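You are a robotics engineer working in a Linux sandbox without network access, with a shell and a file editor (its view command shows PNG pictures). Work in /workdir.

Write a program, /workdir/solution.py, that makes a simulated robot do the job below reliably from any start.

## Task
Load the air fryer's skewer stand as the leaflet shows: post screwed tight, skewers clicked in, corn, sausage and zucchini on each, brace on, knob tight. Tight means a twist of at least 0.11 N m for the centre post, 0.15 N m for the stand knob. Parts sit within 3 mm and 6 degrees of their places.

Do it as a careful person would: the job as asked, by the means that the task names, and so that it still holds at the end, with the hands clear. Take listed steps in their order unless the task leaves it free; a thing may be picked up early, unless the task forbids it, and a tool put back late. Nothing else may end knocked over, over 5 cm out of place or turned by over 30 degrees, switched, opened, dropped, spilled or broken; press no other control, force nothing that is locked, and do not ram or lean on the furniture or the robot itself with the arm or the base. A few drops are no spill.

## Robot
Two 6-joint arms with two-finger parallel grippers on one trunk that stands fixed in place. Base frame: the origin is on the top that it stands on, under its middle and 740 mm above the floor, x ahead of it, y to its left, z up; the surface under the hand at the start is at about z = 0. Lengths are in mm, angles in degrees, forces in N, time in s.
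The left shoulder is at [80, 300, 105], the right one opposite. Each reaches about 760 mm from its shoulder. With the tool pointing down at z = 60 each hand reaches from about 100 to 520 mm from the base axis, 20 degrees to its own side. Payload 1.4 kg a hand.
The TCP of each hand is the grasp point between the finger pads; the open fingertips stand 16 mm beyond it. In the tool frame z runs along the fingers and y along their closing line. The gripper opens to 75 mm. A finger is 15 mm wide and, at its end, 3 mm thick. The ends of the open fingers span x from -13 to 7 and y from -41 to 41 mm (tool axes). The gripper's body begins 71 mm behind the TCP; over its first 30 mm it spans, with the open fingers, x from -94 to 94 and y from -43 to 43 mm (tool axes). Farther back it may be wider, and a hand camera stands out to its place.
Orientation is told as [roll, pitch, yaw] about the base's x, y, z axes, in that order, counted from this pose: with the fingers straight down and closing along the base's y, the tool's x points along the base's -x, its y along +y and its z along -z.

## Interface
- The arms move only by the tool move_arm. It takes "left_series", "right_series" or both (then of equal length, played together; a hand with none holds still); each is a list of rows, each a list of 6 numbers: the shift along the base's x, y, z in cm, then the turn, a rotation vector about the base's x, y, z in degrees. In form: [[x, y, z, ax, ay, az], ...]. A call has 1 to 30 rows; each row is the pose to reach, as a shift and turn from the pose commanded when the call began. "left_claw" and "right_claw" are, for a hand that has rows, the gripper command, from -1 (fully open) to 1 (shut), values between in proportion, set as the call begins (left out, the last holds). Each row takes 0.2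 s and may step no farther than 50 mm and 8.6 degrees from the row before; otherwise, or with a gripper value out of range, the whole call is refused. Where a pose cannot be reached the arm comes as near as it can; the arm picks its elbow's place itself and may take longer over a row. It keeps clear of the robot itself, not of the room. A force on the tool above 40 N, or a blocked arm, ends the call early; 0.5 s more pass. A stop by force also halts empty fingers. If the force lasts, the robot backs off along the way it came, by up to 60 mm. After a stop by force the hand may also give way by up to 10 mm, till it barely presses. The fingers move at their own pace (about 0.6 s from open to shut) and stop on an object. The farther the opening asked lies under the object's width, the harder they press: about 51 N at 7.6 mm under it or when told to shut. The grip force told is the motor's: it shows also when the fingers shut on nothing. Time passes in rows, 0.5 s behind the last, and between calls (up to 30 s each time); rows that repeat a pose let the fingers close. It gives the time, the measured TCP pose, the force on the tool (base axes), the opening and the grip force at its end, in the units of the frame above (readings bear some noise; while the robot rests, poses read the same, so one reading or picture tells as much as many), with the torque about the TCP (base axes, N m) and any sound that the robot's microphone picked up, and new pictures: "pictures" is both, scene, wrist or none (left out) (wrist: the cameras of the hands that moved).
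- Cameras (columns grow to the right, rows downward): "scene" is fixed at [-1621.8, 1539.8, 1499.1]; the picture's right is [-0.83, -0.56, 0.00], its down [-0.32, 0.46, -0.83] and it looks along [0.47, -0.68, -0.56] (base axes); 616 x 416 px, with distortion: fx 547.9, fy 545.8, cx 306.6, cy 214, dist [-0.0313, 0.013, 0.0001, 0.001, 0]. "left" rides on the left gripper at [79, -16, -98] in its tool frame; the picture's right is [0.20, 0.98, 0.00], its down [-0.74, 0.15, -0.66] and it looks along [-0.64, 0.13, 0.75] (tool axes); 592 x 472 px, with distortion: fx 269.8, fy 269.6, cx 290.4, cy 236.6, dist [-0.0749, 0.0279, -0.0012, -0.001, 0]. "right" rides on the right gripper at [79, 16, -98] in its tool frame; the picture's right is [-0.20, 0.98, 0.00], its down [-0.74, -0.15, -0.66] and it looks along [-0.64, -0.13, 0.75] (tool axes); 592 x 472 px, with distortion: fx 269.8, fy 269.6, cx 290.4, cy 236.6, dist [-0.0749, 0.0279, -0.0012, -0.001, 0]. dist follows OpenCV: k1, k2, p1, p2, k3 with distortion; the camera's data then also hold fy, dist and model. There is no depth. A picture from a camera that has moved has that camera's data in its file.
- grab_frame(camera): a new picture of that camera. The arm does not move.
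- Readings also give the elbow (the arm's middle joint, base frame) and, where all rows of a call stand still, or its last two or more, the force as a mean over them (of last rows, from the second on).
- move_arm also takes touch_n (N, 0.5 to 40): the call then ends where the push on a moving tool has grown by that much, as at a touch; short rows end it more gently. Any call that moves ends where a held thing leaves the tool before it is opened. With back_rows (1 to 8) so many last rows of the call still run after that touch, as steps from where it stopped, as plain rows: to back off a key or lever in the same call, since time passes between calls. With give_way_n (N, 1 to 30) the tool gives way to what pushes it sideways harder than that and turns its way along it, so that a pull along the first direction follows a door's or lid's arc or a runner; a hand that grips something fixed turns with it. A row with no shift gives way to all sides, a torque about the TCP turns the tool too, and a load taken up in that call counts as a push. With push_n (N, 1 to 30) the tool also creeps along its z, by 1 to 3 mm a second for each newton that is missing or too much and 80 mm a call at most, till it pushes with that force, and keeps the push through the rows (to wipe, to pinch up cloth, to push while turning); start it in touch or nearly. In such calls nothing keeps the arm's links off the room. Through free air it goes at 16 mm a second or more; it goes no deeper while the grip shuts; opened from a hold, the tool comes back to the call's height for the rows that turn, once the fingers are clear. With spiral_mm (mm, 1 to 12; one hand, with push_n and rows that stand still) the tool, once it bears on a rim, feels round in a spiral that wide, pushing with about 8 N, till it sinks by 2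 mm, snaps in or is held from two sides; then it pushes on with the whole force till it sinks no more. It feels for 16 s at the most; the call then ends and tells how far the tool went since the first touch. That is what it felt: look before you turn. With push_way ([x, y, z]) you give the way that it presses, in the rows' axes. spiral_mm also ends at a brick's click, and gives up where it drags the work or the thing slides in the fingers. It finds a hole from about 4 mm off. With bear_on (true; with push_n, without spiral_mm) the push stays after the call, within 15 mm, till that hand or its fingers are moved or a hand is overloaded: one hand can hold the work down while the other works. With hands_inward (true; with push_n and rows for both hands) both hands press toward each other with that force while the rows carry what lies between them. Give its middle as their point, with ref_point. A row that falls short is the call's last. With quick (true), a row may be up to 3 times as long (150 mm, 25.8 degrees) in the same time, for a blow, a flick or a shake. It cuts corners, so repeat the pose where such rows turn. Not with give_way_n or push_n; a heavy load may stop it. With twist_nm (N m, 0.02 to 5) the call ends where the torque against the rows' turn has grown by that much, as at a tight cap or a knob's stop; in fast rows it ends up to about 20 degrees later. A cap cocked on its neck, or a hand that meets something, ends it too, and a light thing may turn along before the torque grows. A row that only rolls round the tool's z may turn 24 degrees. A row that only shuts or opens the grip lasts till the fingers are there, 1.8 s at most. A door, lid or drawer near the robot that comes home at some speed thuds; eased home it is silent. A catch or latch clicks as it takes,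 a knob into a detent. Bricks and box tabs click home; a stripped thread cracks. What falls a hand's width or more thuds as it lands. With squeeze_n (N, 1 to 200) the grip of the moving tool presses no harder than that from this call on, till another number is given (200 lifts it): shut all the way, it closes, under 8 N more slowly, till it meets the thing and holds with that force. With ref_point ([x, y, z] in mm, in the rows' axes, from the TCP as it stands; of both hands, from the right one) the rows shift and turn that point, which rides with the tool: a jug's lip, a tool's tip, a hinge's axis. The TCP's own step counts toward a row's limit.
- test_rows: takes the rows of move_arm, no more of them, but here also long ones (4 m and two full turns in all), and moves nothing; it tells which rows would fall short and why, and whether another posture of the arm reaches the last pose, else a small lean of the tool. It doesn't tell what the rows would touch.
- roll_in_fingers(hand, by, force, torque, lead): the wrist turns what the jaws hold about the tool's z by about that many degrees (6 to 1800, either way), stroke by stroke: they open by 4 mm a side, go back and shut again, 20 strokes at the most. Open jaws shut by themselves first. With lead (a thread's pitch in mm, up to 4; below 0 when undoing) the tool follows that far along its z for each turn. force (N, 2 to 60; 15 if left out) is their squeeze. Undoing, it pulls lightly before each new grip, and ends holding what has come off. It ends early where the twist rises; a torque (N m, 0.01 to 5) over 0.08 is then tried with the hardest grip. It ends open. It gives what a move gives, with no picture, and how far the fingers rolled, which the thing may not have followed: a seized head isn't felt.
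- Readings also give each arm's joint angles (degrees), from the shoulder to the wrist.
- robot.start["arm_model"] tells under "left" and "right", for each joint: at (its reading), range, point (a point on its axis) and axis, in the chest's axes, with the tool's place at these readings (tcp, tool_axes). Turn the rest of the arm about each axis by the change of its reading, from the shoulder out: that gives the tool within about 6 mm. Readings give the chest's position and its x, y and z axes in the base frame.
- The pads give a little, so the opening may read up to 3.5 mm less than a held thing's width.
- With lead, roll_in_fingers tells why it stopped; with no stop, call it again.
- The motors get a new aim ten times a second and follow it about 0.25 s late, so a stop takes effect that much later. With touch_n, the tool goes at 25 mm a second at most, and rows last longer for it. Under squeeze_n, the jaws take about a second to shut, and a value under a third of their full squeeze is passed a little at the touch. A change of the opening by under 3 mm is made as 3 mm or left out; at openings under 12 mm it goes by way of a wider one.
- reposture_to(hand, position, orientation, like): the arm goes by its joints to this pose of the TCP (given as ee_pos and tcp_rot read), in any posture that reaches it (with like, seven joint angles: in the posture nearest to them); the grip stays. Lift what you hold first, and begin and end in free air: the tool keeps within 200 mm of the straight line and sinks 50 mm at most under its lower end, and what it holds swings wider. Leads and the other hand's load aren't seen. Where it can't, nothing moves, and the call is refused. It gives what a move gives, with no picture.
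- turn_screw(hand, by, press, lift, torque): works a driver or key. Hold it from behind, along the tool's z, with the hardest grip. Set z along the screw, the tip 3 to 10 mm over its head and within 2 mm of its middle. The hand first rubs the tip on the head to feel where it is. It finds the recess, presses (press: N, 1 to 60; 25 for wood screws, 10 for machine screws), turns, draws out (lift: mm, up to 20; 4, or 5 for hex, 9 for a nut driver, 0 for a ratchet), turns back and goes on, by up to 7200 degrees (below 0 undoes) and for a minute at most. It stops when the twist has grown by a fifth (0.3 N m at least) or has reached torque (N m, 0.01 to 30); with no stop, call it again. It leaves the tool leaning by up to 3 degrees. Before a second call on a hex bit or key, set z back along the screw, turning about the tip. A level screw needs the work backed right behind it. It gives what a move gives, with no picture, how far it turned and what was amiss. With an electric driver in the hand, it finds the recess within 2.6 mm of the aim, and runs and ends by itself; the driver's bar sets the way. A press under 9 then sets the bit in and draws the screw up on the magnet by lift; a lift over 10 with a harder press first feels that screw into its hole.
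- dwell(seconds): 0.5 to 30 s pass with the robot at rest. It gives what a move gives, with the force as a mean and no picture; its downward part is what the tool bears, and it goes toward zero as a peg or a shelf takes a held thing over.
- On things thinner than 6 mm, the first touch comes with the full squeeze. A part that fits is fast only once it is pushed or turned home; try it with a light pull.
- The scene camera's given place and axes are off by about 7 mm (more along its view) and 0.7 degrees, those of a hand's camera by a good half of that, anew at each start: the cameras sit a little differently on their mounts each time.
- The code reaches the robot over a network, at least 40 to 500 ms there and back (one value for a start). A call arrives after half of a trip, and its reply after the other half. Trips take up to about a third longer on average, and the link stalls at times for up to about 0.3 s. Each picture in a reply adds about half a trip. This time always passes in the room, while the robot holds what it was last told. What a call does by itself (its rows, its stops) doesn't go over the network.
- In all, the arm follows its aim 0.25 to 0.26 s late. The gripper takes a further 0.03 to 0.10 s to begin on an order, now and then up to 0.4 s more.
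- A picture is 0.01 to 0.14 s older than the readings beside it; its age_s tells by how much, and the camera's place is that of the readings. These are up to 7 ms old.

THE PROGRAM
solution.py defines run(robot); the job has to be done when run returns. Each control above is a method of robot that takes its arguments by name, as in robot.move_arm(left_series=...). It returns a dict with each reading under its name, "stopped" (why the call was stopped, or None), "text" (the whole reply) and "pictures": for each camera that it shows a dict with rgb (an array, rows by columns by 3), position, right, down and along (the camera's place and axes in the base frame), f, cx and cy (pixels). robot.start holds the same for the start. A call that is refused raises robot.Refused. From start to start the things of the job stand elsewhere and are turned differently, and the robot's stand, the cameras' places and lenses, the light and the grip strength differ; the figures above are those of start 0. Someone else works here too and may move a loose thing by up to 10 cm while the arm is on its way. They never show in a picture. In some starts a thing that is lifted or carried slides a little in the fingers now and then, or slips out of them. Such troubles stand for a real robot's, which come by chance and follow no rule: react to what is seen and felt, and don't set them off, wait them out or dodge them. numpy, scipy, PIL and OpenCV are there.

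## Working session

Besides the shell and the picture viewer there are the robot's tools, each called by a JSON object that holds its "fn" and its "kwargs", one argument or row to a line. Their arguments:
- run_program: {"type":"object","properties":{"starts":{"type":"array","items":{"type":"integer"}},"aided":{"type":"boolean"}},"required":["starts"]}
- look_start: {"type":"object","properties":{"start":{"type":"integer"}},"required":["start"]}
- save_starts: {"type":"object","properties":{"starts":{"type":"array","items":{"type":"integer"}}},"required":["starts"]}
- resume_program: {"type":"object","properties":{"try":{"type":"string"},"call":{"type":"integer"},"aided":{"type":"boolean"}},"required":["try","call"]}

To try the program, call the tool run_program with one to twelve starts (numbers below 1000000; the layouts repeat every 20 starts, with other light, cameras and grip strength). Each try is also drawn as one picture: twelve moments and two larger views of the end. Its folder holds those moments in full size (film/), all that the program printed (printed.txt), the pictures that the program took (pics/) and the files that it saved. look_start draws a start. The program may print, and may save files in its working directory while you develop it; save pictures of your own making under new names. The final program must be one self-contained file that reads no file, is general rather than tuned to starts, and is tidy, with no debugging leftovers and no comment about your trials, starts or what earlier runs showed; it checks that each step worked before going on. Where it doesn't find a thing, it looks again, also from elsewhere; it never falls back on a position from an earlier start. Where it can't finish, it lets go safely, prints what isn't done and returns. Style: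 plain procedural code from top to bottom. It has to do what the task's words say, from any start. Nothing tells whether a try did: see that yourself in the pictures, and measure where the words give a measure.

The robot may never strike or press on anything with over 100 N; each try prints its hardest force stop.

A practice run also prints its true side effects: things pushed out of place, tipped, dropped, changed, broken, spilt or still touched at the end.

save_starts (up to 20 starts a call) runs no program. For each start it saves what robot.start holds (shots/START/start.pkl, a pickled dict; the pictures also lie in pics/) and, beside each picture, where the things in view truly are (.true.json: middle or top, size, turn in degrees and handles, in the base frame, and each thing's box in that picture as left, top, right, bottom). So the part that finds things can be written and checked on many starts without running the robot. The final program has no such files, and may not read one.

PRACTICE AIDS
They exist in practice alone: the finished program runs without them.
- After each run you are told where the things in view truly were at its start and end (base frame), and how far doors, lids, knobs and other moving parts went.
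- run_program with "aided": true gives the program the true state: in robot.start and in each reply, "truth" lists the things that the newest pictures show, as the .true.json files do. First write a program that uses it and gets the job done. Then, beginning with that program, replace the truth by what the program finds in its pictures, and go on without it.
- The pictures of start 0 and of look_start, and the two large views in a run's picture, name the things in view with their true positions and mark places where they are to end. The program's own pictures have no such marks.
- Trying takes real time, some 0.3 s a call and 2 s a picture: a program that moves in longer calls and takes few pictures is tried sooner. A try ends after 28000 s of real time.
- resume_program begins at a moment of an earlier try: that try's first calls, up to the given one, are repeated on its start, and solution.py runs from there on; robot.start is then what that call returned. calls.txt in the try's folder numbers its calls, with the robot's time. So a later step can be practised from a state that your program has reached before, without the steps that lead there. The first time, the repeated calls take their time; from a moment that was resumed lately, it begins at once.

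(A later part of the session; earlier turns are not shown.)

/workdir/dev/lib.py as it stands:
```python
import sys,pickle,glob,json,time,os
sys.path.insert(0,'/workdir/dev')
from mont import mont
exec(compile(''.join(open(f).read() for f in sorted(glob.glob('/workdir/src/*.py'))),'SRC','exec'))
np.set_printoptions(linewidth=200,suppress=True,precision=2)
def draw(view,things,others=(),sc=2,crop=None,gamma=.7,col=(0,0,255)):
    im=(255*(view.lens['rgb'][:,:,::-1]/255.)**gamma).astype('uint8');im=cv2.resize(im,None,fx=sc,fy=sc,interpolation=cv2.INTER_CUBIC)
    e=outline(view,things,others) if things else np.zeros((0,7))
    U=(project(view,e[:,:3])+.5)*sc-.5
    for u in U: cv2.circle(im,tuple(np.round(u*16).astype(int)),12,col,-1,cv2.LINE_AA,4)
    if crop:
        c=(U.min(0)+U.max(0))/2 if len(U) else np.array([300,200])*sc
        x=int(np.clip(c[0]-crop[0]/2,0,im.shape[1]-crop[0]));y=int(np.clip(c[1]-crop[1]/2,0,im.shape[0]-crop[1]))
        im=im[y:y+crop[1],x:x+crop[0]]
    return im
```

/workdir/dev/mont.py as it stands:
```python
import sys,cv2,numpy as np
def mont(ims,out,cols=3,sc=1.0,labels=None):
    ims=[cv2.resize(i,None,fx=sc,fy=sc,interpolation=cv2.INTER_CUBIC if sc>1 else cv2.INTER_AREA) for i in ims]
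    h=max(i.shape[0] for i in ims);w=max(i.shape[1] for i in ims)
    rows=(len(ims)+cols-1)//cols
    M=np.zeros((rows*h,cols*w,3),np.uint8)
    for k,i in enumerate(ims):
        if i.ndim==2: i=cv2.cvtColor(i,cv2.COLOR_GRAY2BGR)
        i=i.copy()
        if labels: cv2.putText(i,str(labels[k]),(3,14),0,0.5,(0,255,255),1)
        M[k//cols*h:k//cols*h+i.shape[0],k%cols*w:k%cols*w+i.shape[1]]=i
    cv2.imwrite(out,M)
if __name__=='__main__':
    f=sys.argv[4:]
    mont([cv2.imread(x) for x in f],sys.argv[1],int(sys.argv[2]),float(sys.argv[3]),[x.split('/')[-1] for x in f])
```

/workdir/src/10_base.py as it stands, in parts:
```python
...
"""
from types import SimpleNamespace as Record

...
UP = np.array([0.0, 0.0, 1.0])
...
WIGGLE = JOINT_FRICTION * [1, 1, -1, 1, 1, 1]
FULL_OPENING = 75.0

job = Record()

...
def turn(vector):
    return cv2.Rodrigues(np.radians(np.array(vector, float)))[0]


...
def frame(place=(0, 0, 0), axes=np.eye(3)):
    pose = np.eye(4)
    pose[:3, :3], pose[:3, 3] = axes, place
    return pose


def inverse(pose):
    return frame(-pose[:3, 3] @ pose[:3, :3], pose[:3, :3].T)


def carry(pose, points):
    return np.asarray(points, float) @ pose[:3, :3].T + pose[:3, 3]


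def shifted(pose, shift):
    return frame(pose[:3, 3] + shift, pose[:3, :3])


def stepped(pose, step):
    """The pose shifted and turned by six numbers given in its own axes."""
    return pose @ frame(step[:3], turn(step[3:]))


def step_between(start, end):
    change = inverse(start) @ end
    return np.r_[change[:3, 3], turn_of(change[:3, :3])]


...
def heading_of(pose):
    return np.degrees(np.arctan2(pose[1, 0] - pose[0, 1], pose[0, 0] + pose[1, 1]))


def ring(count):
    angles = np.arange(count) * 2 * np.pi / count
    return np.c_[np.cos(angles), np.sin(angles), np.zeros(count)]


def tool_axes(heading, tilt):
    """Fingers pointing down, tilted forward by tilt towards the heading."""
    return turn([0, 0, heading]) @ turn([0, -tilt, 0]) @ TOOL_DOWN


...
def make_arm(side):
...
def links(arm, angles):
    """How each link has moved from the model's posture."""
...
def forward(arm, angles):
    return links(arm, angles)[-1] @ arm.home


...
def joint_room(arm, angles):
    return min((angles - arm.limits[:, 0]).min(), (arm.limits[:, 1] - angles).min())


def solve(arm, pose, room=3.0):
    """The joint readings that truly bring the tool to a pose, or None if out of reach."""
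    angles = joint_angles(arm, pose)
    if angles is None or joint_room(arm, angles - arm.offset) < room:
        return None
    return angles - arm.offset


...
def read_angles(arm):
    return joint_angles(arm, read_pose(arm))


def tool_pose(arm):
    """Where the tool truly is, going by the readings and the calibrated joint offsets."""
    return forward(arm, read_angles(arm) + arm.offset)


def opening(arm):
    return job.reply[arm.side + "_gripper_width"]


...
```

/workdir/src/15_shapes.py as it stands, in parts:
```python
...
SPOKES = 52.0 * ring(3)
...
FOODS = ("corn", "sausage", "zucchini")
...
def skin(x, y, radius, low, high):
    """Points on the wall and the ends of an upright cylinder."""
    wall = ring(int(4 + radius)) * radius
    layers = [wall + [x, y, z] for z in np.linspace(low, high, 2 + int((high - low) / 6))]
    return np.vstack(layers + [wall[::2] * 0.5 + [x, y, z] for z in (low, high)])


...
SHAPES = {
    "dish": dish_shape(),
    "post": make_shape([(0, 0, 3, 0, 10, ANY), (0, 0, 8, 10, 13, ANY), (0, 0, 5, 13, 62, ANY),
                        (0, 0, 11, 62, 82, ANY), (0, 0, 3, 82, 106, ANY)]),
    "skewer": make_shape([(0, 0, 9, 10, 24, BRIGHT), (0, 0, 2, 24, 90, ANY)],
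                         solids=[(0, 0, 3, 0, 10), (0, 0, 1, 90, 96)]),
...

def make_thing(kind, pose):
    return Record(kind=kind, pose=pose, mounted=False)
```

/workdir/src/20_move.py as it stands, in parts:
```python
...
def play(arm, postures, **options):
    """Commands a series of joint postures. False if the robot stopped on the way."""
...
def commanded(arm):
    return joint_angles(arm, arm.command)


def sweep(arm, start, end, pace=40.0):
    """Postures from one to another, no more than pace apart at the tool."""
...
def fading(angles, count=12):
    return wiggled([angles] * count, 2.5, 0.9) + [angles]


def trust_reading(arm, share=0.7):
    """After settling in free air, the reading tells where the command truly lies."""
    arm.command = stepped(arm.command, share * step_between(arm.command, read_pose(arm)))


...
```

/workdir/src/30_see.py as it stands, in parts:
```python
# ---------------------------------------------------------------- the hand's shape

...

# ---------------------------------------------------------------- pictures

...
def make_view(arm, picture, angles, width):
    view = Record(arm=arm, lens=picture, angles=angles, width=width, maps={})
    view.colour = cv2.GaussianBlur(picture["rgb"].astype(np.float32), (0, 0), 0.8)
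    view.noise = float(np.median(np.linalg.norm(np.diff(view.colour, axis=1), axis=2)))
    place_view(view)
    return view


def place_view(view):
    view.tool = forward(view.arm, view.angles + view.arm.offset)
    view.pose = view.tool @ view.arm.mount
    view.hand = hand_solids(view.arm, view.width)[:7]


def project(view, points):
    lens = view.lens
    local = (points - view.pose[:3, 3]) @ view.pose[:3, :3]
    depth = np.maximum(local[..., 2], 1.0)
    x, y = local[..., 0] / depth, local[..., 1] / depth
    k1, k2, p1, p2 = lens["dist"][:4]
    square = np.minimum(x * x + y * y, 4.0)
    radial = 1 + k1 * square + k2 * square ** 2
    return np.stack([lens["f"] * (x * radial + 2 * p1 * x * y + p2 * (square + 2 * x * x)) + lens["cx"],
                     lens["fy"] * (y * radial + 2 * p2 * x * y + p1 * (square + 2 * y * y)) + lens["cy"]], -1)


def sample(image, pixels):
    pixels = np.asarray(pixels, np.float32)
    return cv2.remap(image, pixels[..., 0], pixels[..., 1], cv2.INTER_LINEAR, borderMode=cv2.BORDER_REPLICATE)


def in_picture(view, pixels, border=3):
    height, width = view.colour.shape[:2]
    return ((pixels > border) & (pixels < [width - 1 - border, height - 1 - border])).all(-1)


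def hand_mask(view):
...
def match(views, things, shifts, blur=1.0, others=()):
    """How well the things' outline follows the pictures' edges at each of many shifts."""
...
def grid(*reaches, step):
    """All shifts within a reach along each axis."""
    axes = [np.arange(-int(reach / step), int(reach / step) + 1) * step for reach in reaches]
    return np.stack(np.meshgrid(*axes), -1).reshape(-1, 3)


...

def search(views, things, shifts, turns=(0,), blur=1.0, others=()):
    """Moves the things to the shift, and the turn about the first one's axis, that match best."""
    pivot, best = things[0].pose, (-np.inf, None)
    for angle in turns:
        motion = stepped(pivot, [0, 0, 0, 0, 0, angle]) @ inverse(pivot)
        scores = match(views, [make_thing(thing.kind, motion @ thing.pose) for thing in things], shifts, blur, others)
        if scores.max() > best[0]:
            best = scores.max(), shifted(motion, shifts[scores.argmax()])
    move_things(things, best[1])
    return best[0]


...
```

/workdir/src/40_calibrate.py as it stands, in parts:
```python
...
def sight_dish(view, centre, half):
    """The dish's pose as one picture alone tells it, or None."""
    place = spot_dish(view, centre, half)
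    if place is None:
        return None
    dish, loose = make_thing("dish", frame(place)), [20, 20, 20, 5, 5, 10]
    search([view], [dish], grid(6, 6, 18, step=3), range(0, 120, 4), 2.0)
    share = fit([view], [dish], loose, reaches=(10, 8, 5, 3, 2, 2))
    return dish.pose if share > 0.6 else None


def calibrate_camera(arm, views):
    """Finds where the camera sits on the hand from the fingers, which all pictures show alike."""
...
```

```bash
cd /workdir; python3 - <<'E'
s=open('src/30_see.py').read()
i=s.index("# ---------------------------------------------------------------- the hand's shape")
j=s.index("# ---------------------------------------------------------------- pictures")
s='\n\n'+s[j:]
s=s.replace('''def project(view, points):
    lens = view.lens
    local = (points - view.pose[:3, 3]) @ view.pose[:3, :3]
''','''def project(view, points):
    return through_lens(view.lens, (points - view.pose[:3, 3]) @ view.pose[:3, :3])


def through_lens(lens, local):
''')
s=s.replace("hand_solids(view.arm, view.width)[:7]","gripper_solids(view.width)")
s=s.replace('''def search(views, things, shifts, turns=(0,), blur=1.0, others=()):
    """Moves the things to the shift, and the turn about the first one's axis, that match best."""
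    pivot, best = things[0].pose, (-np.inf, None)
    for angle in turns:
        motion = stepped(pivot, [0, 0, 0, 0, 0, angle]) @ inverse(pivot)
''','''def search(views, things, shifts, turns=((0, 0, 0),), blur=1.0, others=(), pivot=None):
    """Moves the things by the shift and the turn that match the pictures best; gives that match."""
    pivot, best = things[0].pose if pivot is None else pivot, (-np.inf, None)
    for vector in turns:
        motion = stepped(pivot, [0, 0, 0, *vector]) @ inverse(pivot)
''')
open('src/30_see.py','w').write(s)
s=open('src/40_calibrate.py').read()
s=s.replace("range(0, 120, 4), 2.0)","grid(0, 0, 60, step=4), 2.0)")
s+='''

def sample_outlooks(arm):
    """Many postures from which the camera looks down on the table, with the camera's poses."""
    postures = job.random.uniform([-50, -45, 35, 20, 40, -112], [50, 45, 125, 85, 140, 112], (6000, 6))
    postures[:, 0] += 20 * arm.sign
    cameras = np.array([forward(arm, angles + arm.offset) @ arm.mount for angles in postures])
    downward = (cameras[:, 2, 2] < -0.55) & (cameras[:, 2, 3] > 150)
    return postures[downward], cameras[downward]


def sharpness(arm, cameras, points):
    """How well each camera pose shows each point: about its pixels per mm, or zero if hidden."""
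    view = make_view(arm, job.robot.start["pictures"][arm.side], arm.at, FULL_OPENING)
    rays = points - cameras[:, None, :3, 3]
    local = rays @ cameras[:, :3, :3]
    pixels, distance = through_lens(view.lens, local), np.linalg.norm(rays, axis=2)
    seen = in_picture(view, pixels, 12) & (sample(hand_mask(view), pixels) < 0.5) & (local[..., 2] > 0.6 * distance)
    return seen * view.lens["f"] / np.maximum(distance, 180) * (rays[..., 2] / distance) ** 2


def look_from_best(arm, postures, scores):
    """Takes a picture from the best-scoring posture that the arm can get to; gives its index too."""
    for index in np.argsort(-scores)[:200]:
        if travel(arm, postures[index], 20):
            return take_view(arm), index
    raise RuntimeError(f"the {arm.side} hand finds no place to look from")


def scan(arm, points, count):
    """Yields pictures that together show all the points well."""
    postures, cameras = sample_outlooks(arm)
    sharp, need = sharpness(arm, cameras, points).clip(max=1.0), np.ones(len(points))
    for _ in range(count):
        view, index = look_from_best(arm, postures, sharp @ need)
        need *= 1 - sharp[index]
        sharp[index] = 0
        yield view


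def calibrate(arm):
    """Looks at the dish from very different postures to learn how the arm's readings are off."""
    middle = np.array([300.0, 0, 0])
    for view in scan(arm, middle + grid(120, 160, 0, step=40), 6):
        dish = sight_dish(view, middle, 260)
        if dish is not None:
            break
    else:
        raise RuntimeError("the dish is not to be seen")
    views, sightings, tried = [view], [(view.angles, inverse(view.pose) @ dish)], [view.angles]
    postures, cameras = sample_outlooks(arm)
    while len(tried) < 16:
        sharp = sharpness(arm, cameras, dish[:3, 3] + np.vstack([ring(12) * 100, SPOKES]))
        novelty = np.min([np.linalg.norm((postures - angles) / [30, 25, 25, 20, 35, 80], axis=1) for angles in tried], 0)
        view, _ = look_from_best(arm, postures, novelty * sharp.mean(1) * (sharp > 0).mean(1) ** 4)
        tried.append(view.angles)
        views.append(view)
        seen = sight_dish(view, dish[:3, 3], 150)
        if seen is not None:
            dish = frame(seen[:3, 3] * [1, 1, 0])
            sightings.append((view.angles, inverse(view.pose) @ seen))
        if len(sightings) >= 7:
            calibrate_camera(arm, views)
            dish, misfits = calibrate_joints(arm, sightings)
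            if (misfits < 6).sum() >= 7:
                return dish
    raise RuntimeError(f"the {arm.side} arm could not be calibrated")


def align_arms(dishes):
    """Turns both arms' first joints so that they see the dish in one place; gives that pose."""
    def turned(swings):
        return [links(arm, arm.at + [swing, 0, 0, 0, 0, 0])[0] @ dish for arm, swing, dish in zip(job.arms, swings, dishes)]

    def misfit(swings):
        step = step_between(*turned(swings))
        return np.r_[step[:2], 2 * ((step[5] + 60) % 120 - 60), swings / 4]

    result = least_squares(misfit, np.zeros(2))
    if np.abs(result.fun).max() > 4:
        return dishes[1]
    for arm, swing in zip(job.arms, result.x):
        arm.offset[0] += swing
    return turned(result.x)[1]
'''
open('src/40_calibrate.py','w').write(s)
s=open('src/15_shapes.py').read()
s=s.replace('''def make_thing(kind, pose):
    return Record(kind=kind, pose=pose, mounted=False)
''','''def make_thing(kind, pose):
    return Record(number=next(NUMBERS), kind=kind, pose=pose, mounted=False)


def cloud_of(things):
    return np.vstack([carry(thing.pose, SHAPES[thing.kind].cloud) for thing in things] + [np.zeros((0, 3))])


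FINGER_FRONT = np.array([[6.0, 3.0, 15.5], [6.0, 8.5, -10.0], [6.0, 25.0, -50.0], [6.0, 25.0, -69.0]])
FINGER_BACK = np.array([[-7.0, 0.0, 16.0], [-24.5, 0.0, -10.0], [-50.0, 0.0, -50.0], [-94.0, 0.0, -69.0]])


def box(xs, ys, zs):
    return np.array([[x, y, z] for x in xs for y in ys for z in zs], float)


def convex(corners):
    hull = ConvexHull(corners)
    corners = hull.points[hull.vertices]
    middle = (corners.min(0) + corners.max(0)) / 2
    return Record(corners=corners, faces=np.unique(hull.equations.round(4), axis=0), middle=middle,
                  radius=np.linalg.norm(corners - middle, axis=1).max())


@lru_cache(maxsize=None)
def gripper_solids(width):
    """The fingers and the gripper's front as convex solids in the tool frame."""
    pieces = [[[x, side * (width / 2 + y), front[2]]
               for front, back in zip(FINGER_FRONT[k:k + 2], FINGER_BACK[k:k + 2])
               for x in (front[0], back[0]) for y in (0, front[1])] for side in (-1, 1) for k in range(3)]
    return [convex(corners) for corners in pieces + [box((-94, 7), (-50, 50), (-63, -102))]]


def hand_solids(arm, width, kind=None, grip=None):
    """The whole hand, with a thing of some kind held at the pose grip in the tool frame."""
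    solids = gripper_solids(round(width)) + [convex(box((-84, -10), (-34, 34), (-102, -215))),
                                             convex(carry(arm.mount, box((-24, 24), (-24, 24), (-28, 2))))]
    for x, y, radius, low, high in SHAPES[kind].solids if kind else ():
        solids.append(convex(carry(grip, np.vstack([ring(8) * radius + [x, y, z] for z in (low, high)]))))
    return solids
''')
open('src/15_shapes.py','w').write(s)
s=open('src/10_base.py').read()
s=s.replace("from types import","from functools import lru_cache\nfrom itertools import count as counter\nfrom types import")
s=s.replace("FULL_OPENING = 75.0\n","FULL_OPENING = 75.0\nNUMBERS = counter()\n")
open('src/10_base.py','w').write(s)
E
cat >> src/20_move.py <<'E'


def straight(arm, start, end, pace):
    """Postures that take the tool along a straight line between two poses, or None."""
    step = step_between(start, end)
    count = int(max(np.linalg.norm(step[:3]) / pace, np.linalg.norm(step[3:]) / min(pace, 5))) + 1
    postures = [solve(arm, stepped(start, step * k / count), 0.5) for k in range(1, count + 1)]
    return None if any(angles is None for angles in postures) else postures


def settle(arm, pose, within=0.6):
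    """Brings the tool precisely to a nearby pose in free air."""
    goal = solve(arm, pose, 0.5)
    for _ in range(3):
        play(arm, sweep(arm, commanded(arm), goal, 10) + fading(goal))
        trust_reading(arm)
        if np.linalg.norm(tool_pose(arm)[:3, 3] - pose[:3, 3]) < within:
            break


# ---------------------------------------------------------------- keeping clear of things

def surroundings(arm, without=()):
    """Points on everything that the hand must not touch."""
    other = job.arms[arm.side == "left"]
    other_hand = np.vstack([solid.corners for solid in hand_solids(other, opening(other))])
    things = [thing for thing in job.things if thing not in without and thing is not arm.held]
    return np.vstack([cloud_of(things), job.fixed, carry(tool_pose(other), other_hand)])


def clearance(tool, solids, points, floor=None):
    """How near the hand comes to the points or the floor; 60 stands for far."""
    local = carry(inverse(tool), points)
    local = local[(local ** 2).sum(1) < 300 ** 2]
    gap = 60.0
    for solid in solids:
        near = local[((local - solid.middle) ** 2).sum(1) < (solid.radius + gap) ** 2]
        if len(near):
            gap = min(gap, (near @ solid.faces[:, :3].T + solid.faces[:, 3]).max(1).min())
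        if floor is not None:
            gap = min(gap, (solid.corners @ tool[2, :3]).min() + tool[2, 3] - floor)
    return gap


def raised(arm, angles, height):
    """A posture with the tool that much higher, tilted forward if it has to be."""
    pose = shifted(forward(arm, angles + arm.offset), height * UP)
    level = turn([0, 0, -angles[0]])[:, 1]
    for tilt in range(0, 45, 5):
        higher = solve(arm, frame(pose[:3, 3], turn(-tilt * level) @ pose[:3, :3]))
        if higher is not None:
            return higher
    return angles


def route(arm, start, goal, margin):
    """Postures that lead from one to the other with room to spare, or None."""
    solids = hand_solids(arm, opening(arm), arm.held and arm.held.kind, arm.grip)
    points = surroundings(arm)

    def room(angles):
        return clearance(forward(arm, angles + arm.offset), solids, points, job.floor)

    def leg(first, last, least):
        fine, postures, share = [first] + sweep(arm, first, last, 8), [], 0
        for angles in fine[1:]:
            gap = room(angles)
            if gap < least:
                return None
            share += 8 / np.clip(gap, 8, 32)
            if share >= 1:
                postures.append(angles)
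                share = 0
        return postures + [last] * 2

    if room(goal) < margin:
        return None
    tight = min(margin, room(start) - 1.5)
    detours = [[]] + [[raised(arm, start, up), raised(arm, goal, down)]
                      for up, down in ((30, 30), (30, 70), (70, 30), (70, 70), (120, 70), (70, 120), (130, 130))]
    detours += [[raised(arm, start, 30), raised(arm, (start + goal) / 2 + job.random.normal(0, 1, 6) * [15, 20, 20, 0, 0, 0], 60),
                 raised(arm, goal, 30)] for _ in range(25)]
    for stops in detours:
        stops, postures = [start] + stops + [goal], [start]
        for k, (first, last) in enumerate(zip(stops, stops[1:])):
            part = leg(first, last, margin if k else tight) if joint_room(arm, last) > 0 else None
            if part is None:
                break
            for angles in part:
                postures += sweep(arm, postures[-1], angles)
        else:
            return postures[1:]
    return None


def travel(arm, goal, margin=12):
    """Moves the arm to a posture around whatever is in the way. False if it did not get there."""
    postures = route(arm, commanded(arm), goal, margin)
    return postures is not None and play(arm, postures)


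def park(arm):
    """Draws the hand back to its own side, high over the table."""
    goal = solve(arm, frame([230, arm.sign * 400, 230], tool_axes(arm.sign * 30, 20)))
    if not any(travel(arm, goal, margin) for margin in (20, 8, 2)):
        raise RuntimeError(f"the {arm.side} hand cannot draw back")
E
cat > src/90_run.py <<'E'


# ---------------------------------------------------------------- the job

def prepare(robot):
    job.robot, job.reply, job.random = robot, robot.start, np.random.default_rng(0)
    job.arms = job.left, job.right = make_arm("left"), make_arm("right")
    job.things = []
    body = np.vstack([skin(0, 0, 65, 0, 400)] + [skin(*arm.points[0][:2], 55, 0, 140) for arm in job.arms])[::7]
    unseen = grid(0, 600, 200, step=25) + [job.left.home[0, 3] + 50, 0, 200]
    for arm in job.arms:
        play(arm, sweep(arm, commanded(arm), commanded(arm) + [0, -30, 10, 0, 0, 0], 20))
    job.fixed, job.floor = np.vstack([body, unseen]), 135.0
    dishes = []
    for arm in job.arms:
        park(job.arms[arm is job.left])
        dishes.append(calibrate(arm))
    job.dish = make_thing("dish", align_arms(dishes))
    job.things.append(job.dish)
    return body
E
cat > dev/hook.py <<'E'


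# ================================================================ DEV
import pickle, time
np.set_printoptions(linewidth=200, suppress=True, precision=2)
LOGF = open("log.txt", "w")
VIEWS = []
def log(*a):
    print(f"[{job.reply['clock']:.0f} c{NC[0]}]", *a, file=LOGF, flush=True)
NC = [0]
TAG = [""]
_call = call
def call(control, **k):
    r = _call(control, **k); NC[0] += 1
    if r["stopped"] or "sound" in r or "heard" in r["text"] or "short" in r["text"]:
        log("  !!", control, r["stopped"], {a: b for a, b in r.items() if a not in job.robot.start}, [l for l in r["text"].split("\n") if l.split(":")[0] not in r][:4])
    return r
def take_view(arm):
    r = job.robot.grab_frame(camera=arm.side); NC[0] += 1
    v = make_view(arm, r["pictures"][arm.side], read_angles(arm), opening(arm))
    v.truth = r.get("truth"); job.truth = v.truth
    v.rec = dict(side=arm.side, pic=v.lens, angles=v.angles, width=v.width, truth=v.truth, tag=TAG[0], call=NC[0], offset=arm.offset.copy(), mount=arm.mount.copy(),
                 things=[(t.kind, t.pose.copy(), t.mounted, t is arm.held) for t in job.things])
    VIEWS.append(v.rec)
    return v
def dump():
    pickle.dump(dict(start={k: v for k, v in job.robot.start.items()}, views=VIEWS, cal={a.side: (a.offset, a.mount) for a in job.arms}), open("views.pkl", "wb"))
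KIND = {"drip dish": "dish", "centre post": "post", "skewer": "skewer", "corn wheel": "corn", "sausage piece": "sausage", "zucchini round": "zucchini", "three-armed brace": "brace", "stand knob": "knob"}
def from_truth(lists):
    out = []
    for T in lists:
        for t in T or []:
            k = KIND.get(t["name"]) or ("leaflet" if "leaflet" in t["name"] else None)
            if k is None or k == "dish": continue
            c = np.array(t["centre"], float); c[2] -= t["size"][2] / 2
            p = frame(c, turn([0, 0, t["yaw"] + 90]))
            if k == "leaflet": p = stepped(p, [-96, 0, 0, 0, 0, 0])
            out = [o for o in out if not (o.kind == k and np.linalg.norm(o.pose[:3, 3] - p[:3, 3]) < 15)] + [make_thing(k, p)]
    return out
E
cat > dev/e1.py <<'E'
_cj = calibrate_joints
def calibrate_joints(arm, s):
    p, m = _cj(arm, s); log("cal", arm.side, arm.offset, p[:2, 3], heading_of(p), m); return p, m
def run(robot):
  try:
    t0 = time.time()
    TAG[0] = "cal"; body = prepare(robot)
    log("dish", job.dish.pose[:2, 3], heading_of(job.dish.pose), [a.offset for a in job.arms], [t for t in job.truth if t["name"] == "drip dish"], time.time() - t0)
    TAG[0] = "scan"
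    for arm in job.arms[::-1]:
        for v in scan(arm, grid(175, 260, 0, step=25) + [290, arm.sign * 270, 15], 6): pass
        park(arm)
    job.things += from_truth([robot.start["truth"]] + [v["truth"] for v in VIEWS])
    log([(t.kind, t.pose[:3, 3]) for t in job.things], time.time() - t0)
    job.fixed, job.floor = body, 10.0
    done = set()
    for t in sorted(job.things[1:], key=lambda t: t.kind in FOODS):
        if t.kind in done or t.kind == "leaflet": continue
        done.add(t.kind); arm = job.right if t.kind in FOODS else job.left
        if t.kind in FOODS and "parked" not in done: park(job.left); done.add("parked")
        TAG[0] = t.kind
        top = t.pose[:3, 3] + UP * (SHAPES[t.kind].height + 42)
        b = np.degrees(np.arctan2(top[1] - arm.sign * 300, top[0] - 60))
        for dh, tilt in ((-70, 10), (0, 15), (70, 10)):
            q = solve(arm, frame(top - 25 * turn([0, 0, b + dh])[:, 0], tool_axes(b + dh, tilt)))
            if q is not None and travel(arm, q, 15): take_view(arm)
            else: log("no view", t.kind, dh, q)
    park(job.right)
    log("end", time.time() - t0)
  finally:
    dump()
E
cat > build.sh <<'E'
#!/bin/bash
cd /workdir
cat src/*.py > solution.py
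[ -n "$1" ] && cat dev/hook.py dev/$1.py >> solution.py
python3 -m py_compile solution.py && wc -l solution.py
E
chmod +x build.sh; ./build.sh e1
```

```text
950 solution.py
```

{"fn": "run_program", "kwargs": {
  "starts": [22],
  "aided": true
}}

```text
start 22: the program crashed; ended at 54 s after 22 calls; force stops 0; side effects: none; picture: runs/005_start22/film.png
truly, at the start (base frame, mm): drip dish middle [298.0, -79.0, 9.0], turned -95.0 degrees; corn wheel middle [364.0, -455.0, 9.0], turned -43.0 degrees; corn wheel middle [332.0, -381.0, 19.0], turned 82.0 degrees; sausage piece middle [261.0, -456.0, 9.0], turned 22.0 degrees; sausage piece middle [346.0, -231.0, 19.0], turned 65.0 degrees; sausage piece middle [320.0, -314.0, 19.0], turned -111.0 degrees; zucchini round middle [443.0, -453.0, 9.0], turned -93.0 degrees; zucchini round middle [427.0, -228.0, 19.0], turned 57.0 degrees; three-armed brace middle [272.0, 248.0, 16.0], turned -126.0 degrees; centre post middle [370.0, 109.0, 66.0], turned -90.0 degrees; skewer middle [370.0, 241.0, 61.0], turned -90.0 degrees; skewer middle [370.0, 197.0, 61.0], turned -90.0 degrees; skewer middle [370.0, 153.0, 61.0], turned -90.0 degrees; stand knob middle [415.0, 72.0, 15.0], turned 109.0 degrees; vegetable board middle [325.0, -310.0, 5.0], turned -90.0 degrees; skewer board middle [320.0, 175.0, 12.0], turned -90.0 degrees
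truly, at the end (base frame, mm): drip dish middle [298.0, -79.0, 9.0], turned -95.0 degrees; corn wheel middle [258.0, -239.0, 19.0], turned -84.0 degrees; corn wheel middle [364.0, -455.0, 9.0], turned -43.0 degrees; corn wheel middle [332.0, -381.0, 19.0], turned 82.0 degrees; sausage piece middle [261.0, -456.0, 9.0], turned 22.0 degrees; sausage piece middle [346.0, -231.0, 19.0], turned 65.0 degrees; sausage piece middle [320.0, -314.0, 19.0], turned -111.0 degrees; zucchini round middle [255.0, -311.0, 19.0], turned -70.0 degrees; zucchini round middle [443.0, -453.0, 9.0], turned -93.0 degrees; zucchini round middle [427.0, -228.0, 19.0], turned 57.0 degrees; three-armed brace middle [272.0, 248.0, 16.0], turned -126.0 degrees; centre post middle [370.0, 109.0, 66.0], turned -90.0 degrees; skewer middle [370.0, 197.0, 61.0], turned -90.0 degrees; skewer middle [370.0, 153.0, 61.0], turned -90.0 degrees; stand knob middle [415.0, 72.0, 15.0], turned 109.0 degrees; skewer board middle [320.0, 175.0, 12.0], turned -90.0 degrees
Traceback (most recent call last):
  File "solution.py", line 926, in run
    TAG[0] = "cal"; body = prepare(robot)
                           ~~~~~~~^^^^^^^
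  File "solution.py", line 876, in prepare
    park(job.arms[arm is job.left])
    ~~~~^^^^^^^^^^^^^^^^^^^^^^^^^^^
  File "solution.py", line 485, in park
    if not any(travel(arm, goal, margin) for margin in (20, 8, 2)):
           ~~~^^^^^^^^^^^^^^^^^^^^^^^^^^^^^^^^^^^^^^^^^^^^^^^^^^^^
  File "solution.py", line 485, in <genexpr>
    if not any(travel(arm, goal, margin) for margin in (20, 8, 2)):
               ~~~~~~^^^^^^^^^^^^^^^^^^^
  File "solution.py", line 478, in travel
    postures = route(arm, commanded(arm), goal, margin)
  File "solution.py", line 456, in route
    if room(goal) < margin:
       ~~~~^^^^^^
  File "solution.py", line 442, in room
    return clearance(forward(arm, angles + arm.offset), solids, points, job.floor)
                                  ~~~~~~~^~~~~~~~~~~~
TypeError: unsupported operand type(s) for +: 'NoneType' and 'float'
```

```bash
cd /workdir; cat runs/005_start22/log.txt; python3 - <<'E'
s=open('src/20_move.py').read()
s=s.replace("goal = solve(arm, frame([230, arm.sign * 400, 230], tool_axes(arm.sign * 30, 20)))","goal = np.array([-35.0 * arm.sign, -25, 95, 80, 90, 0])")
open('src/20_move.py','w').write(s)
E
cd dev; python3 - <<'E'
from lib import *
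d=pickle.load(open(f'../shots/0/start.pkl','rb'));job.robot=Record(start=d);job.reply=d
a=make_arm('left');print(forward(a,np.array([-35.0, -25, 95, 80, 90, 0])))
E
cd ..; ./build.sh e1
```

```text
[46 c19] cal left [-0.    1.49 -2.5  -1.97  1.27 -3.17] [317.32 -76.75] -5.002644000492895 [ 2.96  3.01  2.34 16.67  2.16  1.39  1.85]
[54 c22] cal left [ 0.    1.18 -2.07 -2.11  1.11 -3.22] [316.42 -76.92] -5.138317385671768 [ 3.8   2.59  1.72 16.76  2.67  1.88  2.05  1.48]
[[ -0.71  -0.57   0.41 223.95]
 [ -0.5    0.82   0.29 414.99]
 [ -0.5   -0.    -0.87 254.35]
 [  0.     0.     0.     1.  ]]
950 solution.py
```

{"fn": "run_program", "kwargs": {
  "starts": [22],
  "aided": true
}}

```text
start 22: the program ran to its end; ended at 266 s after 111 calls; force stops 0; side effects: none; picture: runs/006_start22/film.png
truly, at the start (base frame, mm): drip dish middle [298.0, -79.0, 9.0], turned -95.0 degrees; corn wheel middle [364.0, -455.0, 9.0], turned -43.0 degrees; corn wheel middle [332.0, -381.0, 19.0], turned 82.0 degrees; sausage piece middle [261.0, -456.0, 9.0], turned 22.0 degrees; sausage piece middle [346.0, -231.0, 19.0], turned 65.0 degrees; sausage piece middle [320.0, -314.0, 19.0], turned -111.0 degrees; zucchini round middle [443.0, -453.0, 9.0], turned -93.0 degrees; zucchini round middle [427.0, -228.0, 19.0], turned 57.0 degrees; three-armed brace middle [272.0, 248.0, 16.0], turned -126.0 degrees; centre post middle [370.0, 109.0, 66.0], turned -90.0 degrees; skewer middle [370.0, 241.0, 61.0], turned -90.0 degrees; skewer middle [370.0, 197.0, 61.0], turned -90.0 degrees; skewer middle [370.0, 153.0, 61.0], turned -90.0 degrees; stand knob middle [415.0, 72.0, 15.0], turned 109.0 degrees; vegetable board middle [325.0, -310.0, 5.0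], turned -90.0 degrees; skewer board middle [320.0, 175.0, 12.0], turned -90.0 degrees
truly, at the end (base frame, mm): drip dish middle [298.0, -79.0, 9.0], turned -95.0 degrees; corn wheel middle [258.0, -239.0, 19.0], turned -84.0 degrees; corn wheel middle [332.0, -381.0, 19.0], turned 82.0 degrees; sausage piece middle [346.0, -231.0, 19.0], turned 65.0 degrees; sausage piece middle [320.0, -314.0, 19.0], turned -111.0 degrees; zucchini round middle [255.0, -311.0, 19.0], turned -70.0 degrees; zucchini round middle [443.0, -453.0, 9.0], turned -93.0 degrees; zucchini round middle [427.0, -228.0, 19.0], turned 57.0 degrees; three-armed brace middle [272.0, 248.0, 16.0], turned -126.0 degrees; centre post middle [370.0, 109.0, 66.0], turned -90.0 degrees; skewer middle [370.0, 241.0, 61.0], turned -90.0 degrees; skewer middle [370.0, 197.0, 61.0], turned -90.0 degrees; skewer middle [370.0, 153.0, 61.0], turned -90.0 degrees; stand knob middle [415.0, 72.0, 15.0], turned 109.0 degrees; vegetable board middle [325.0, -310.0, 5.0], turned -90.0 degrees; skewer board middle [320.0, 175.0, 12.0], turned -90.0 degrees
```

```bash
cd /workdir; cat runs/006_start22/log.txt; ls runs/006_start22/pics/*.png | wc -l; python3 dev/mont.py pics/a.png 6 0.5 $(ls runs/006_start22/pics/*t.png | tail -n +3 | head -48)
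```

```text
[43 c19] cal left [ 0.    1.43 -2.29 -2.08  1.05 -3.03] [315.96 -77.65] -4.996814291140824 [ 3.17  1.92 17.75  2.17  1.53  7.27  1.77]
[52 c22] cal left [ 0.    1.23 -2.04 -2.17  0.96 -3.01] [315.43 -77.75] -5.028096020363498 [ 3.52  1.81 17.76  1.94  1.62  6.87  1.86  1.64]
[55 c24] cal left [-0.    1.03 -1.88 -2.16  1.   -2.96] [315.33 -76.97] -4.954446826685095 [ 3.85  1.77 17.13  1.41  1.63  6.47  1.93  1.29  2.32]
[98 c42] cal right [-0.   -1.11  1.06  2.55  0.7   1.15] [285.4  -80.57] -5.222311495561226 [14.02  4.41  0.89  1.62  0.77  1.41  2.49]
[104 c44] cal right [ 0.   -0.98  0.9   2.63  0.79  1.13] [285.88 -80.92] -5.262923381251929 [14.22  4.18  0.9   1.37  1.1   1.69  2.47 20.26]
[106 c46] cal right [-0.   -0.82  0.74  2.67  0.89  1.14] [286.63 -81.27] -5.350685977943254 [14.71  3.98  0.95  1.63  1.57  2.07  2.55 20.75 18.68]
[109 c48] cal right [-0.   -0.75  0.66  2.67  0.86  1.09] [286.79 -80.86] -5.2421457651111005 [14.52  3.95  1.17  1.79  1.53  1.99  2.56 20.58 18.26  2.08]
[109 c48] dish [295.37 -90.12] -7.535019352518762 [array([ 2.98,  1.03, -1.88, -2.16,  1.  , -2.96]), array([-2.29, -0.75,  0.66,  2.67,  0.86,  1.09])] [{'name': 'drip dish', 'centre': [298.0, -79.0, 9.0], 'size': [180.0, 180.0, 18.0], 'yaw': -95.0, 'tilt': 0, 'foot_top_z': [0.0, 18.0]}] 86.04034996032715
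[203 c81] [('dish', array([295.37, -90.12,   0.  ])), ('corn', array([ 364., -455.,    0.])), ('sausage', array([ 261., -456.,    0.])), ('zucchini', array([ 255., -311.,   10.])), ('corn', array([ 258., -239.,   10.])), ('corn', array([ 332., -381.,   10.])), ('sausage', array([ 346., -231.,   10.])), ('sausage', array([ 320., -314.,   10.])), ('zucchini', array([ 443., -453.,    0.])), ('zucchini', array([ 427., -228.,   10.])), ('brace', array([272., 248.,  10.])), ('post', array([370., 109.,  13.])), ('skewer', array([370., 241.,  13.])), ('skewer', array([370., 197.,  13.])), ('skewer', array([370., 153.,  13.])), ('knob', array([415.,  72.,   6.])), ('leaflet', array([483. ,  -1. ,   0.5]))] 156.08174991607666
[207 c83] no view brace 0 [ 10.78 -22.01 136.66  53.36  89.     2.94]
[212 c85] no view post -70 None
[217 c87] no view post 70 None
[226 c93] no view knob -70 [ 28.36  31.69  76.5   71.6   79.53 -68.14]
[226 c93] no view knob 0 [29.71 23.07 89.84 55.09 89.    2.94]
[226 c93] no view knob 70 [31.07 31.68 76.52 71.58 98.47 74.03]
[258 c108] no view zucchini 0 [ -0.94 -26.27 136.18  52.51  89.14  -1.09]
[266 c111] end 207.61434650421143
48
```

View /workdir/pics/a.png

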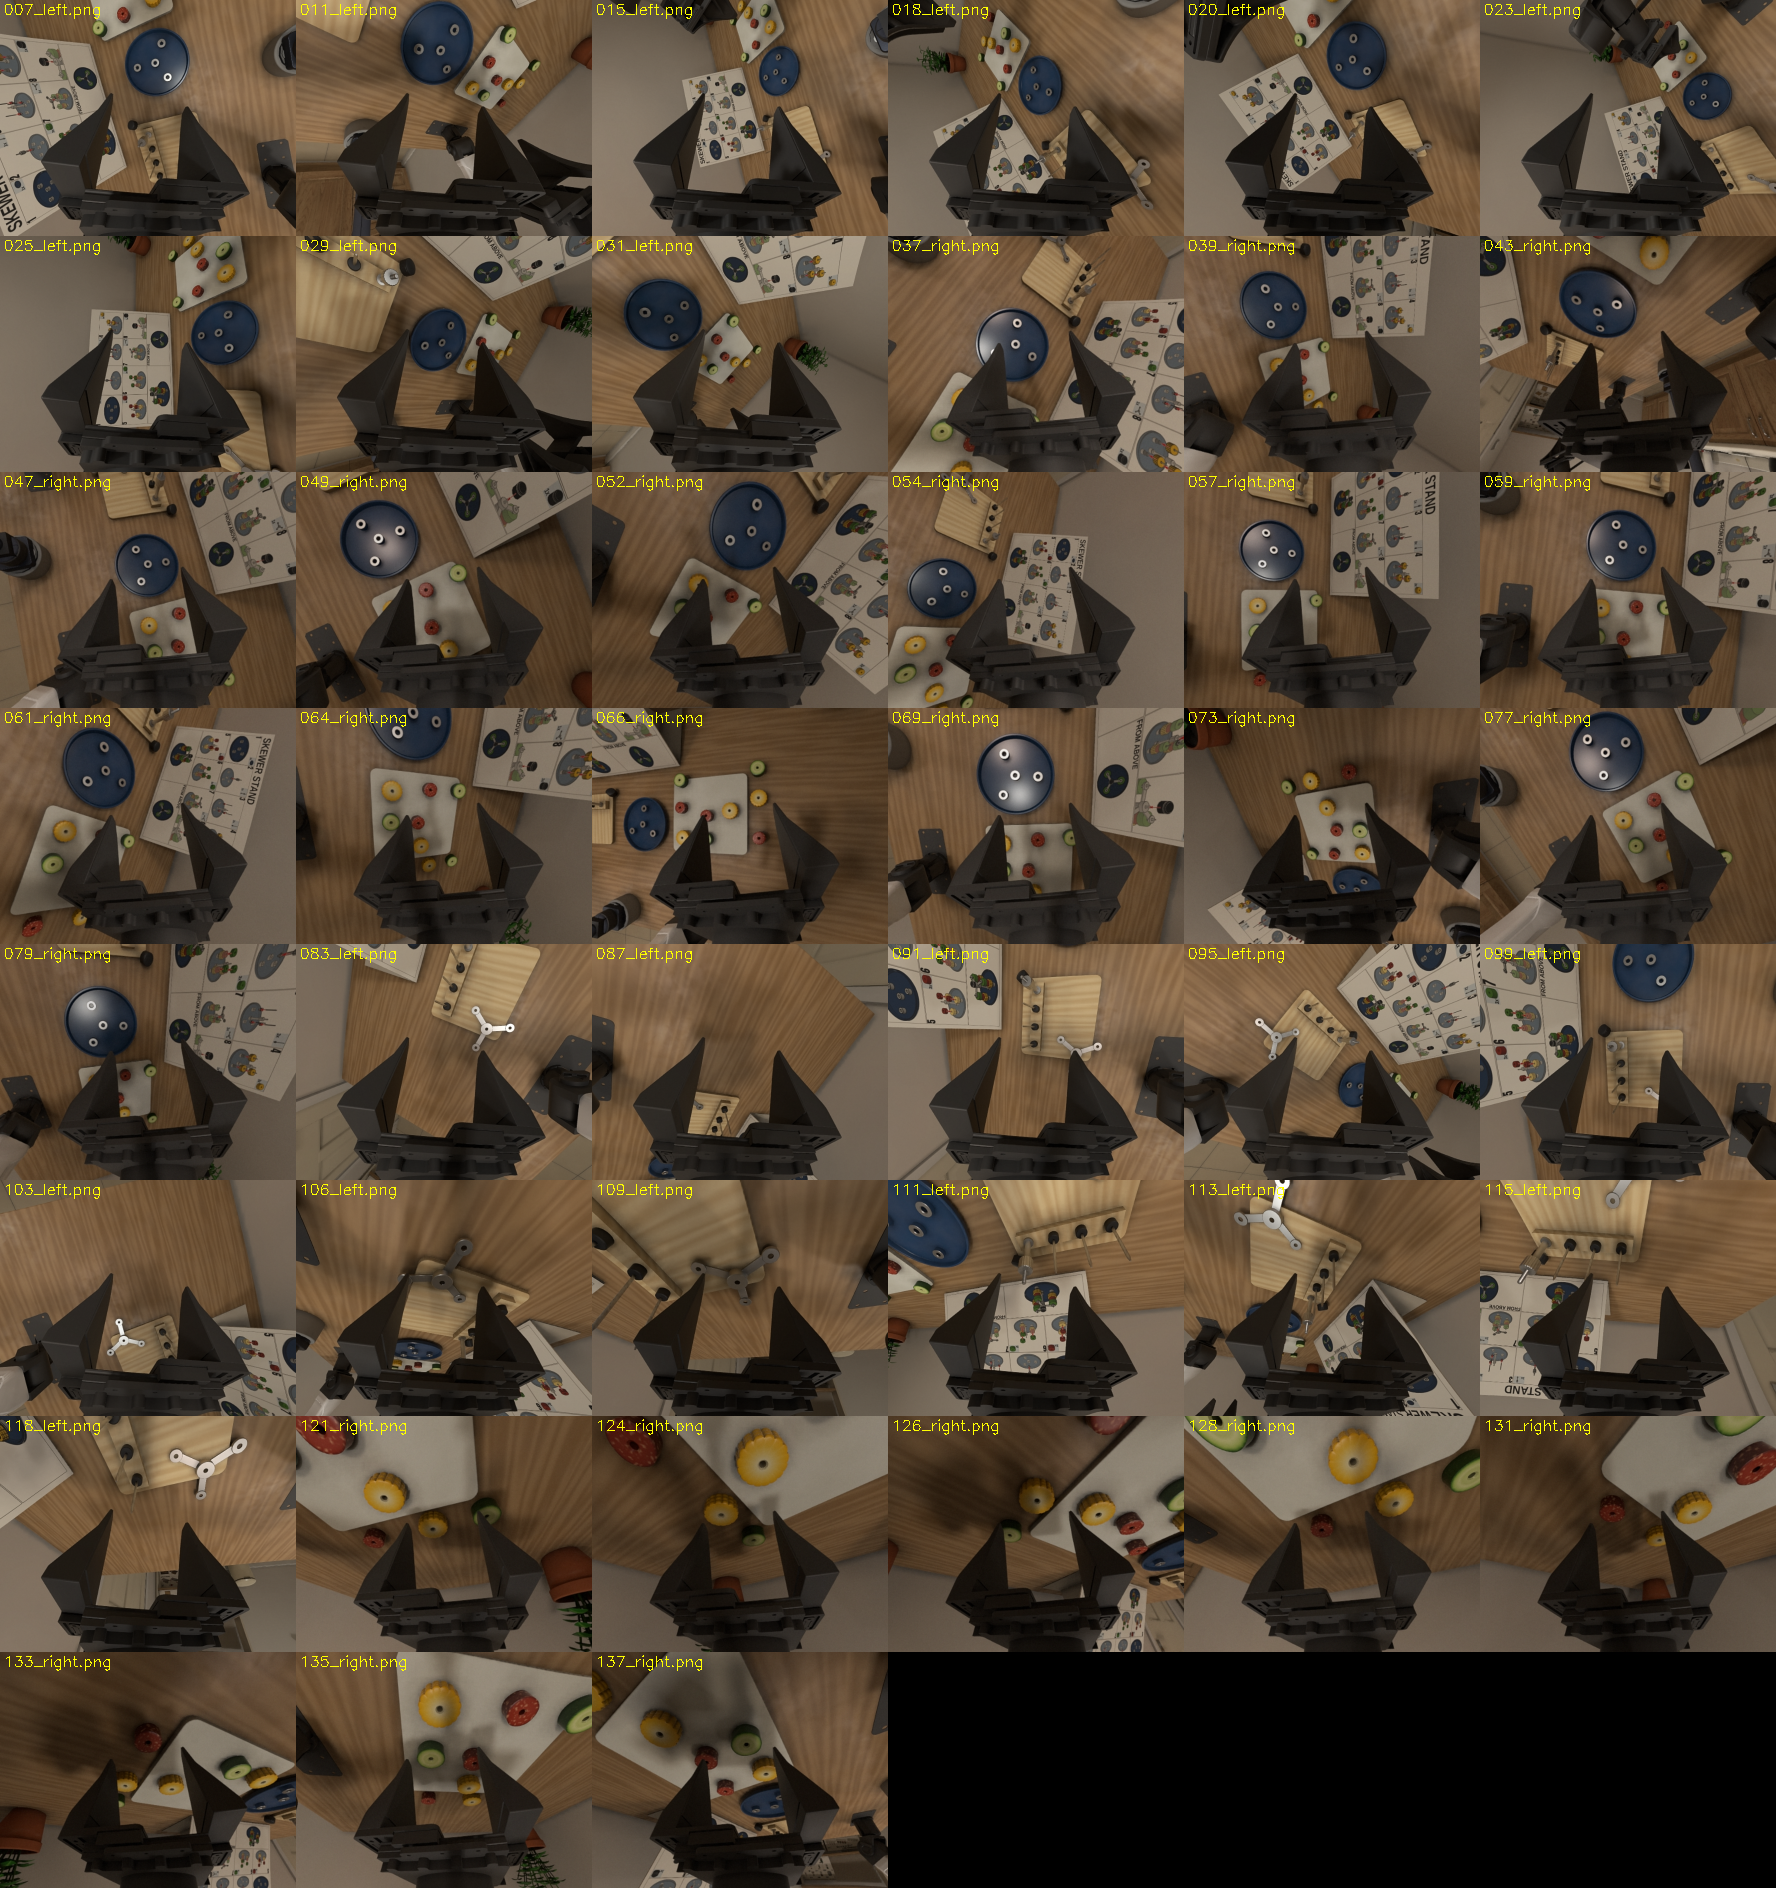

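```bash
cd /workdir/dev; cat >> lib.py <<'E'
def load(run):
    D=pickle.load(open(f'/workdir/runs/{run}/views.pkl','rb'));job.robot=Record(start=D['start']);job.reply=D['start'];job.random=np.random.default_rng(0)
    job.arms=job.left,job.right=make_arm('left'),make_arm('right');V=[]
    for a in job.arms: a.mount0=a.mount.copy();a.offset,a.mount=D['cal'][a.side]
    for r in D['views']:
        v=make_view(getattr(job,r['side']),r['pic'],r['angles'],r['width']);v.rec=r;v.tag=r['tag'];V.append(v)
    return V
def truth_dish(V):
    t=[t for v in V for t in v.rec['truth'] or [] if t['name']=='drip dish'][0]
    return frame([*t['centre'][:2],0],turn([0,0,t['yaw']+90]))
E
cat > u2.py <<'E'
from lib import *
V=load(sys.argv[1]);T=truth_dish(V);ims=[]
for v in V:
    p=sight_dish(v,T[:3,3],60)
    if p is None: continue
    d=make_thing('dish',p);sh=fit([v],[d],[20,20,20,5,5,10],reaches=(2,2))
    e=step_between(T,d.pose);e[5]=(e[5]+60)%120-60
    print(v.arm.side[0],v.rec['call'],v.angles,e,round(sh,2),round(np.linalg.norm(v.pose[:3,3]-T[:3,3])))
    ims.append(draw(v,[d],sc=2,crop=(400,360)))
mont(ims[:20],'../pics/a.png',5,.9)
E
python3 u2.py 006_start22
```

```text
l 5 [29.19  0.3  83.7  77.06 61.75 95.27] [ -4.   -11.68   0.21  -0.45   0.18  -2.96] 0.93 408
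l 8 [ 59.82   0.73  83.73  75.04  87.81 -93.85] [ -1.63 -11.98   0.31  -0.08  -0.25  -2.93] 0.95 357
l 11 [ 68.39 -44.78 100.48  69.56  97.37 104.71] [-11.89 -10.41  -4.51   0.12  -1.16  -3.37] 0.85 559
l 13 [ 23.36 -29.99 120.14  62.44  46.6   56.31] [ -2.07 -10.26  -0.08  -0.03   0.23  -3.04] 0.82 438
l 15 [ 60.33  -6.83  82.3   73.58  96.79 100.21] [-1.13 -9.96 -0.49 -0.27 -0.08 -2.58] 0.94 425
l 17 [40.07 -3.43 45.97 83.68 60.94 84.59] [-1.34 -8.51 -3.82 -0.5  -0.41 -2.93] 0.96 604
l 19 [ 41.05 -30.48 119.85  28.21  74.02 105.52] [ -2.23 -11.25   1.01  -0.19  -0.21  -2.99] 0.95 438
l 22 [  50.46  -13.9   110.39   52.67   97.26 -108.28] [ -0.9  -11.4    0.11   0.26  -0.17  -2.86] 0.87 380
l 24 [ 61.39  23.64  48.26  80.53 109.39 -75.26] [ -1.34 -10.5   -1.41  -0.08   0.02  -2.77] 0.95 395
r 28 [  9.46   0.77 102.11  73.87  42.31  50.25] [ 0.2  -9.51 -9.01  1.63 -2.53 -3.02] 0.74 350
r 30 [ 29.53 -39.07 105.58  65.34  87.65 107.39] [  0.71 -11.87   0.13   0.45  -0.04  -2.47] 0.96 430
r 33 [  28.52  -19.15  105.99   82.58   75.45 -101.31] [ -1.55 -11.74   0.67  -0.2    0.11  -2.42] 0.84 353
r 36 [ -2.63 -36.26 122.56  71.    45.27  94.6 ] [ -2.49 -12.33  -0.47  -0.36   0.29  -2.64] 0.96 397
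r 38 [-13.92  -6.54 110.03  62.04  52.17  92.24] [ -2.46 -12.17  -0.31  -0.16   0.22  -2.48] 0.82 372
r 40 [ 14.17 -16.91 107.57  75.15  70.2   55.83] [ -2.85 -11.5    0.84   0.24   0.17  -2.08] 0.95 339
r 42 [ 23.89 -14.89  82.86  59.6   58.04  84.86] [-1.07 -9.99  1.48  0.16  0.52 -2.4 ] 0.96 485
r 44 [-7.17 -2.37 80.82 82.74 46.14 67.74] [ -1.37  -7.56 -12.37   0.49  -3.2   -3.13] 0.79 454
r 46 [ -7.55 -13.82 110.46  79.96  48.47  60.83] [ -0.11  -7.58 -11.27   1.59  -1.97  -2.97] 0.71 375
r 48 [ -5.46 -25.79 115.4   64.3   45.51  46.3 ] [ -2.88 -10.85  -0.75   0.12   0.22  -2.18] 0.96 374
r 50 [-16.23 -19.53 105.71  76.89  61.77  54.3 ] [ -3.48 -12.77   2.26   0.67   1.43  -2.03] 0.85 377
r 52 [-66.17 -17.43 112.04  74.09  47.39 109.99] [-2.78 -8.98 -4.81 -0.48  0.8  -2.48] 0.77 549
r 54 [ 4.54  0.78 95.75 77.81 59.68 84.6 ] [ -3.49 -12.65   0.01  -4.53  -0.6   -1.97] 0.8 347
r 60 [-12.72 -20.88 110.76  81.85  59.58  96.09] [ -3.49  -6.14 -11.04   1.38  -0.88  -2.69] 0.65 377
r 62 [ 29.72  -2.64  81.34  75.21  83.   105.79] [ -1.35 -11.66   1.88   1.13  -0.67  -2.07] 0.9 387
l 74 [  42.46  -30.99  106.31   79.65  113.31 -105.81] [-1.61 -5.25  1.84 -2.58 -1.73 -1.64] 0.79 531
l 77 [ 12.15  -6.85 102.42  69.29  59.63  93.85] [ -1.34 -10.57   1.34  -1.96   0.43  -2.65] 0.89 385
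l 87 [28.33  9.86 85.63 72.55 89.31  3.36] [ -2.19 -11.98  -0.79  -0.57   0.47  -2.91] 0.88 338
r 100 [-26.09  14.99 100.13  58.55  79.92 -72.12] [ -3.58 -14.51   0.87  -0.     0.52  -1.56] 0.78 477
```

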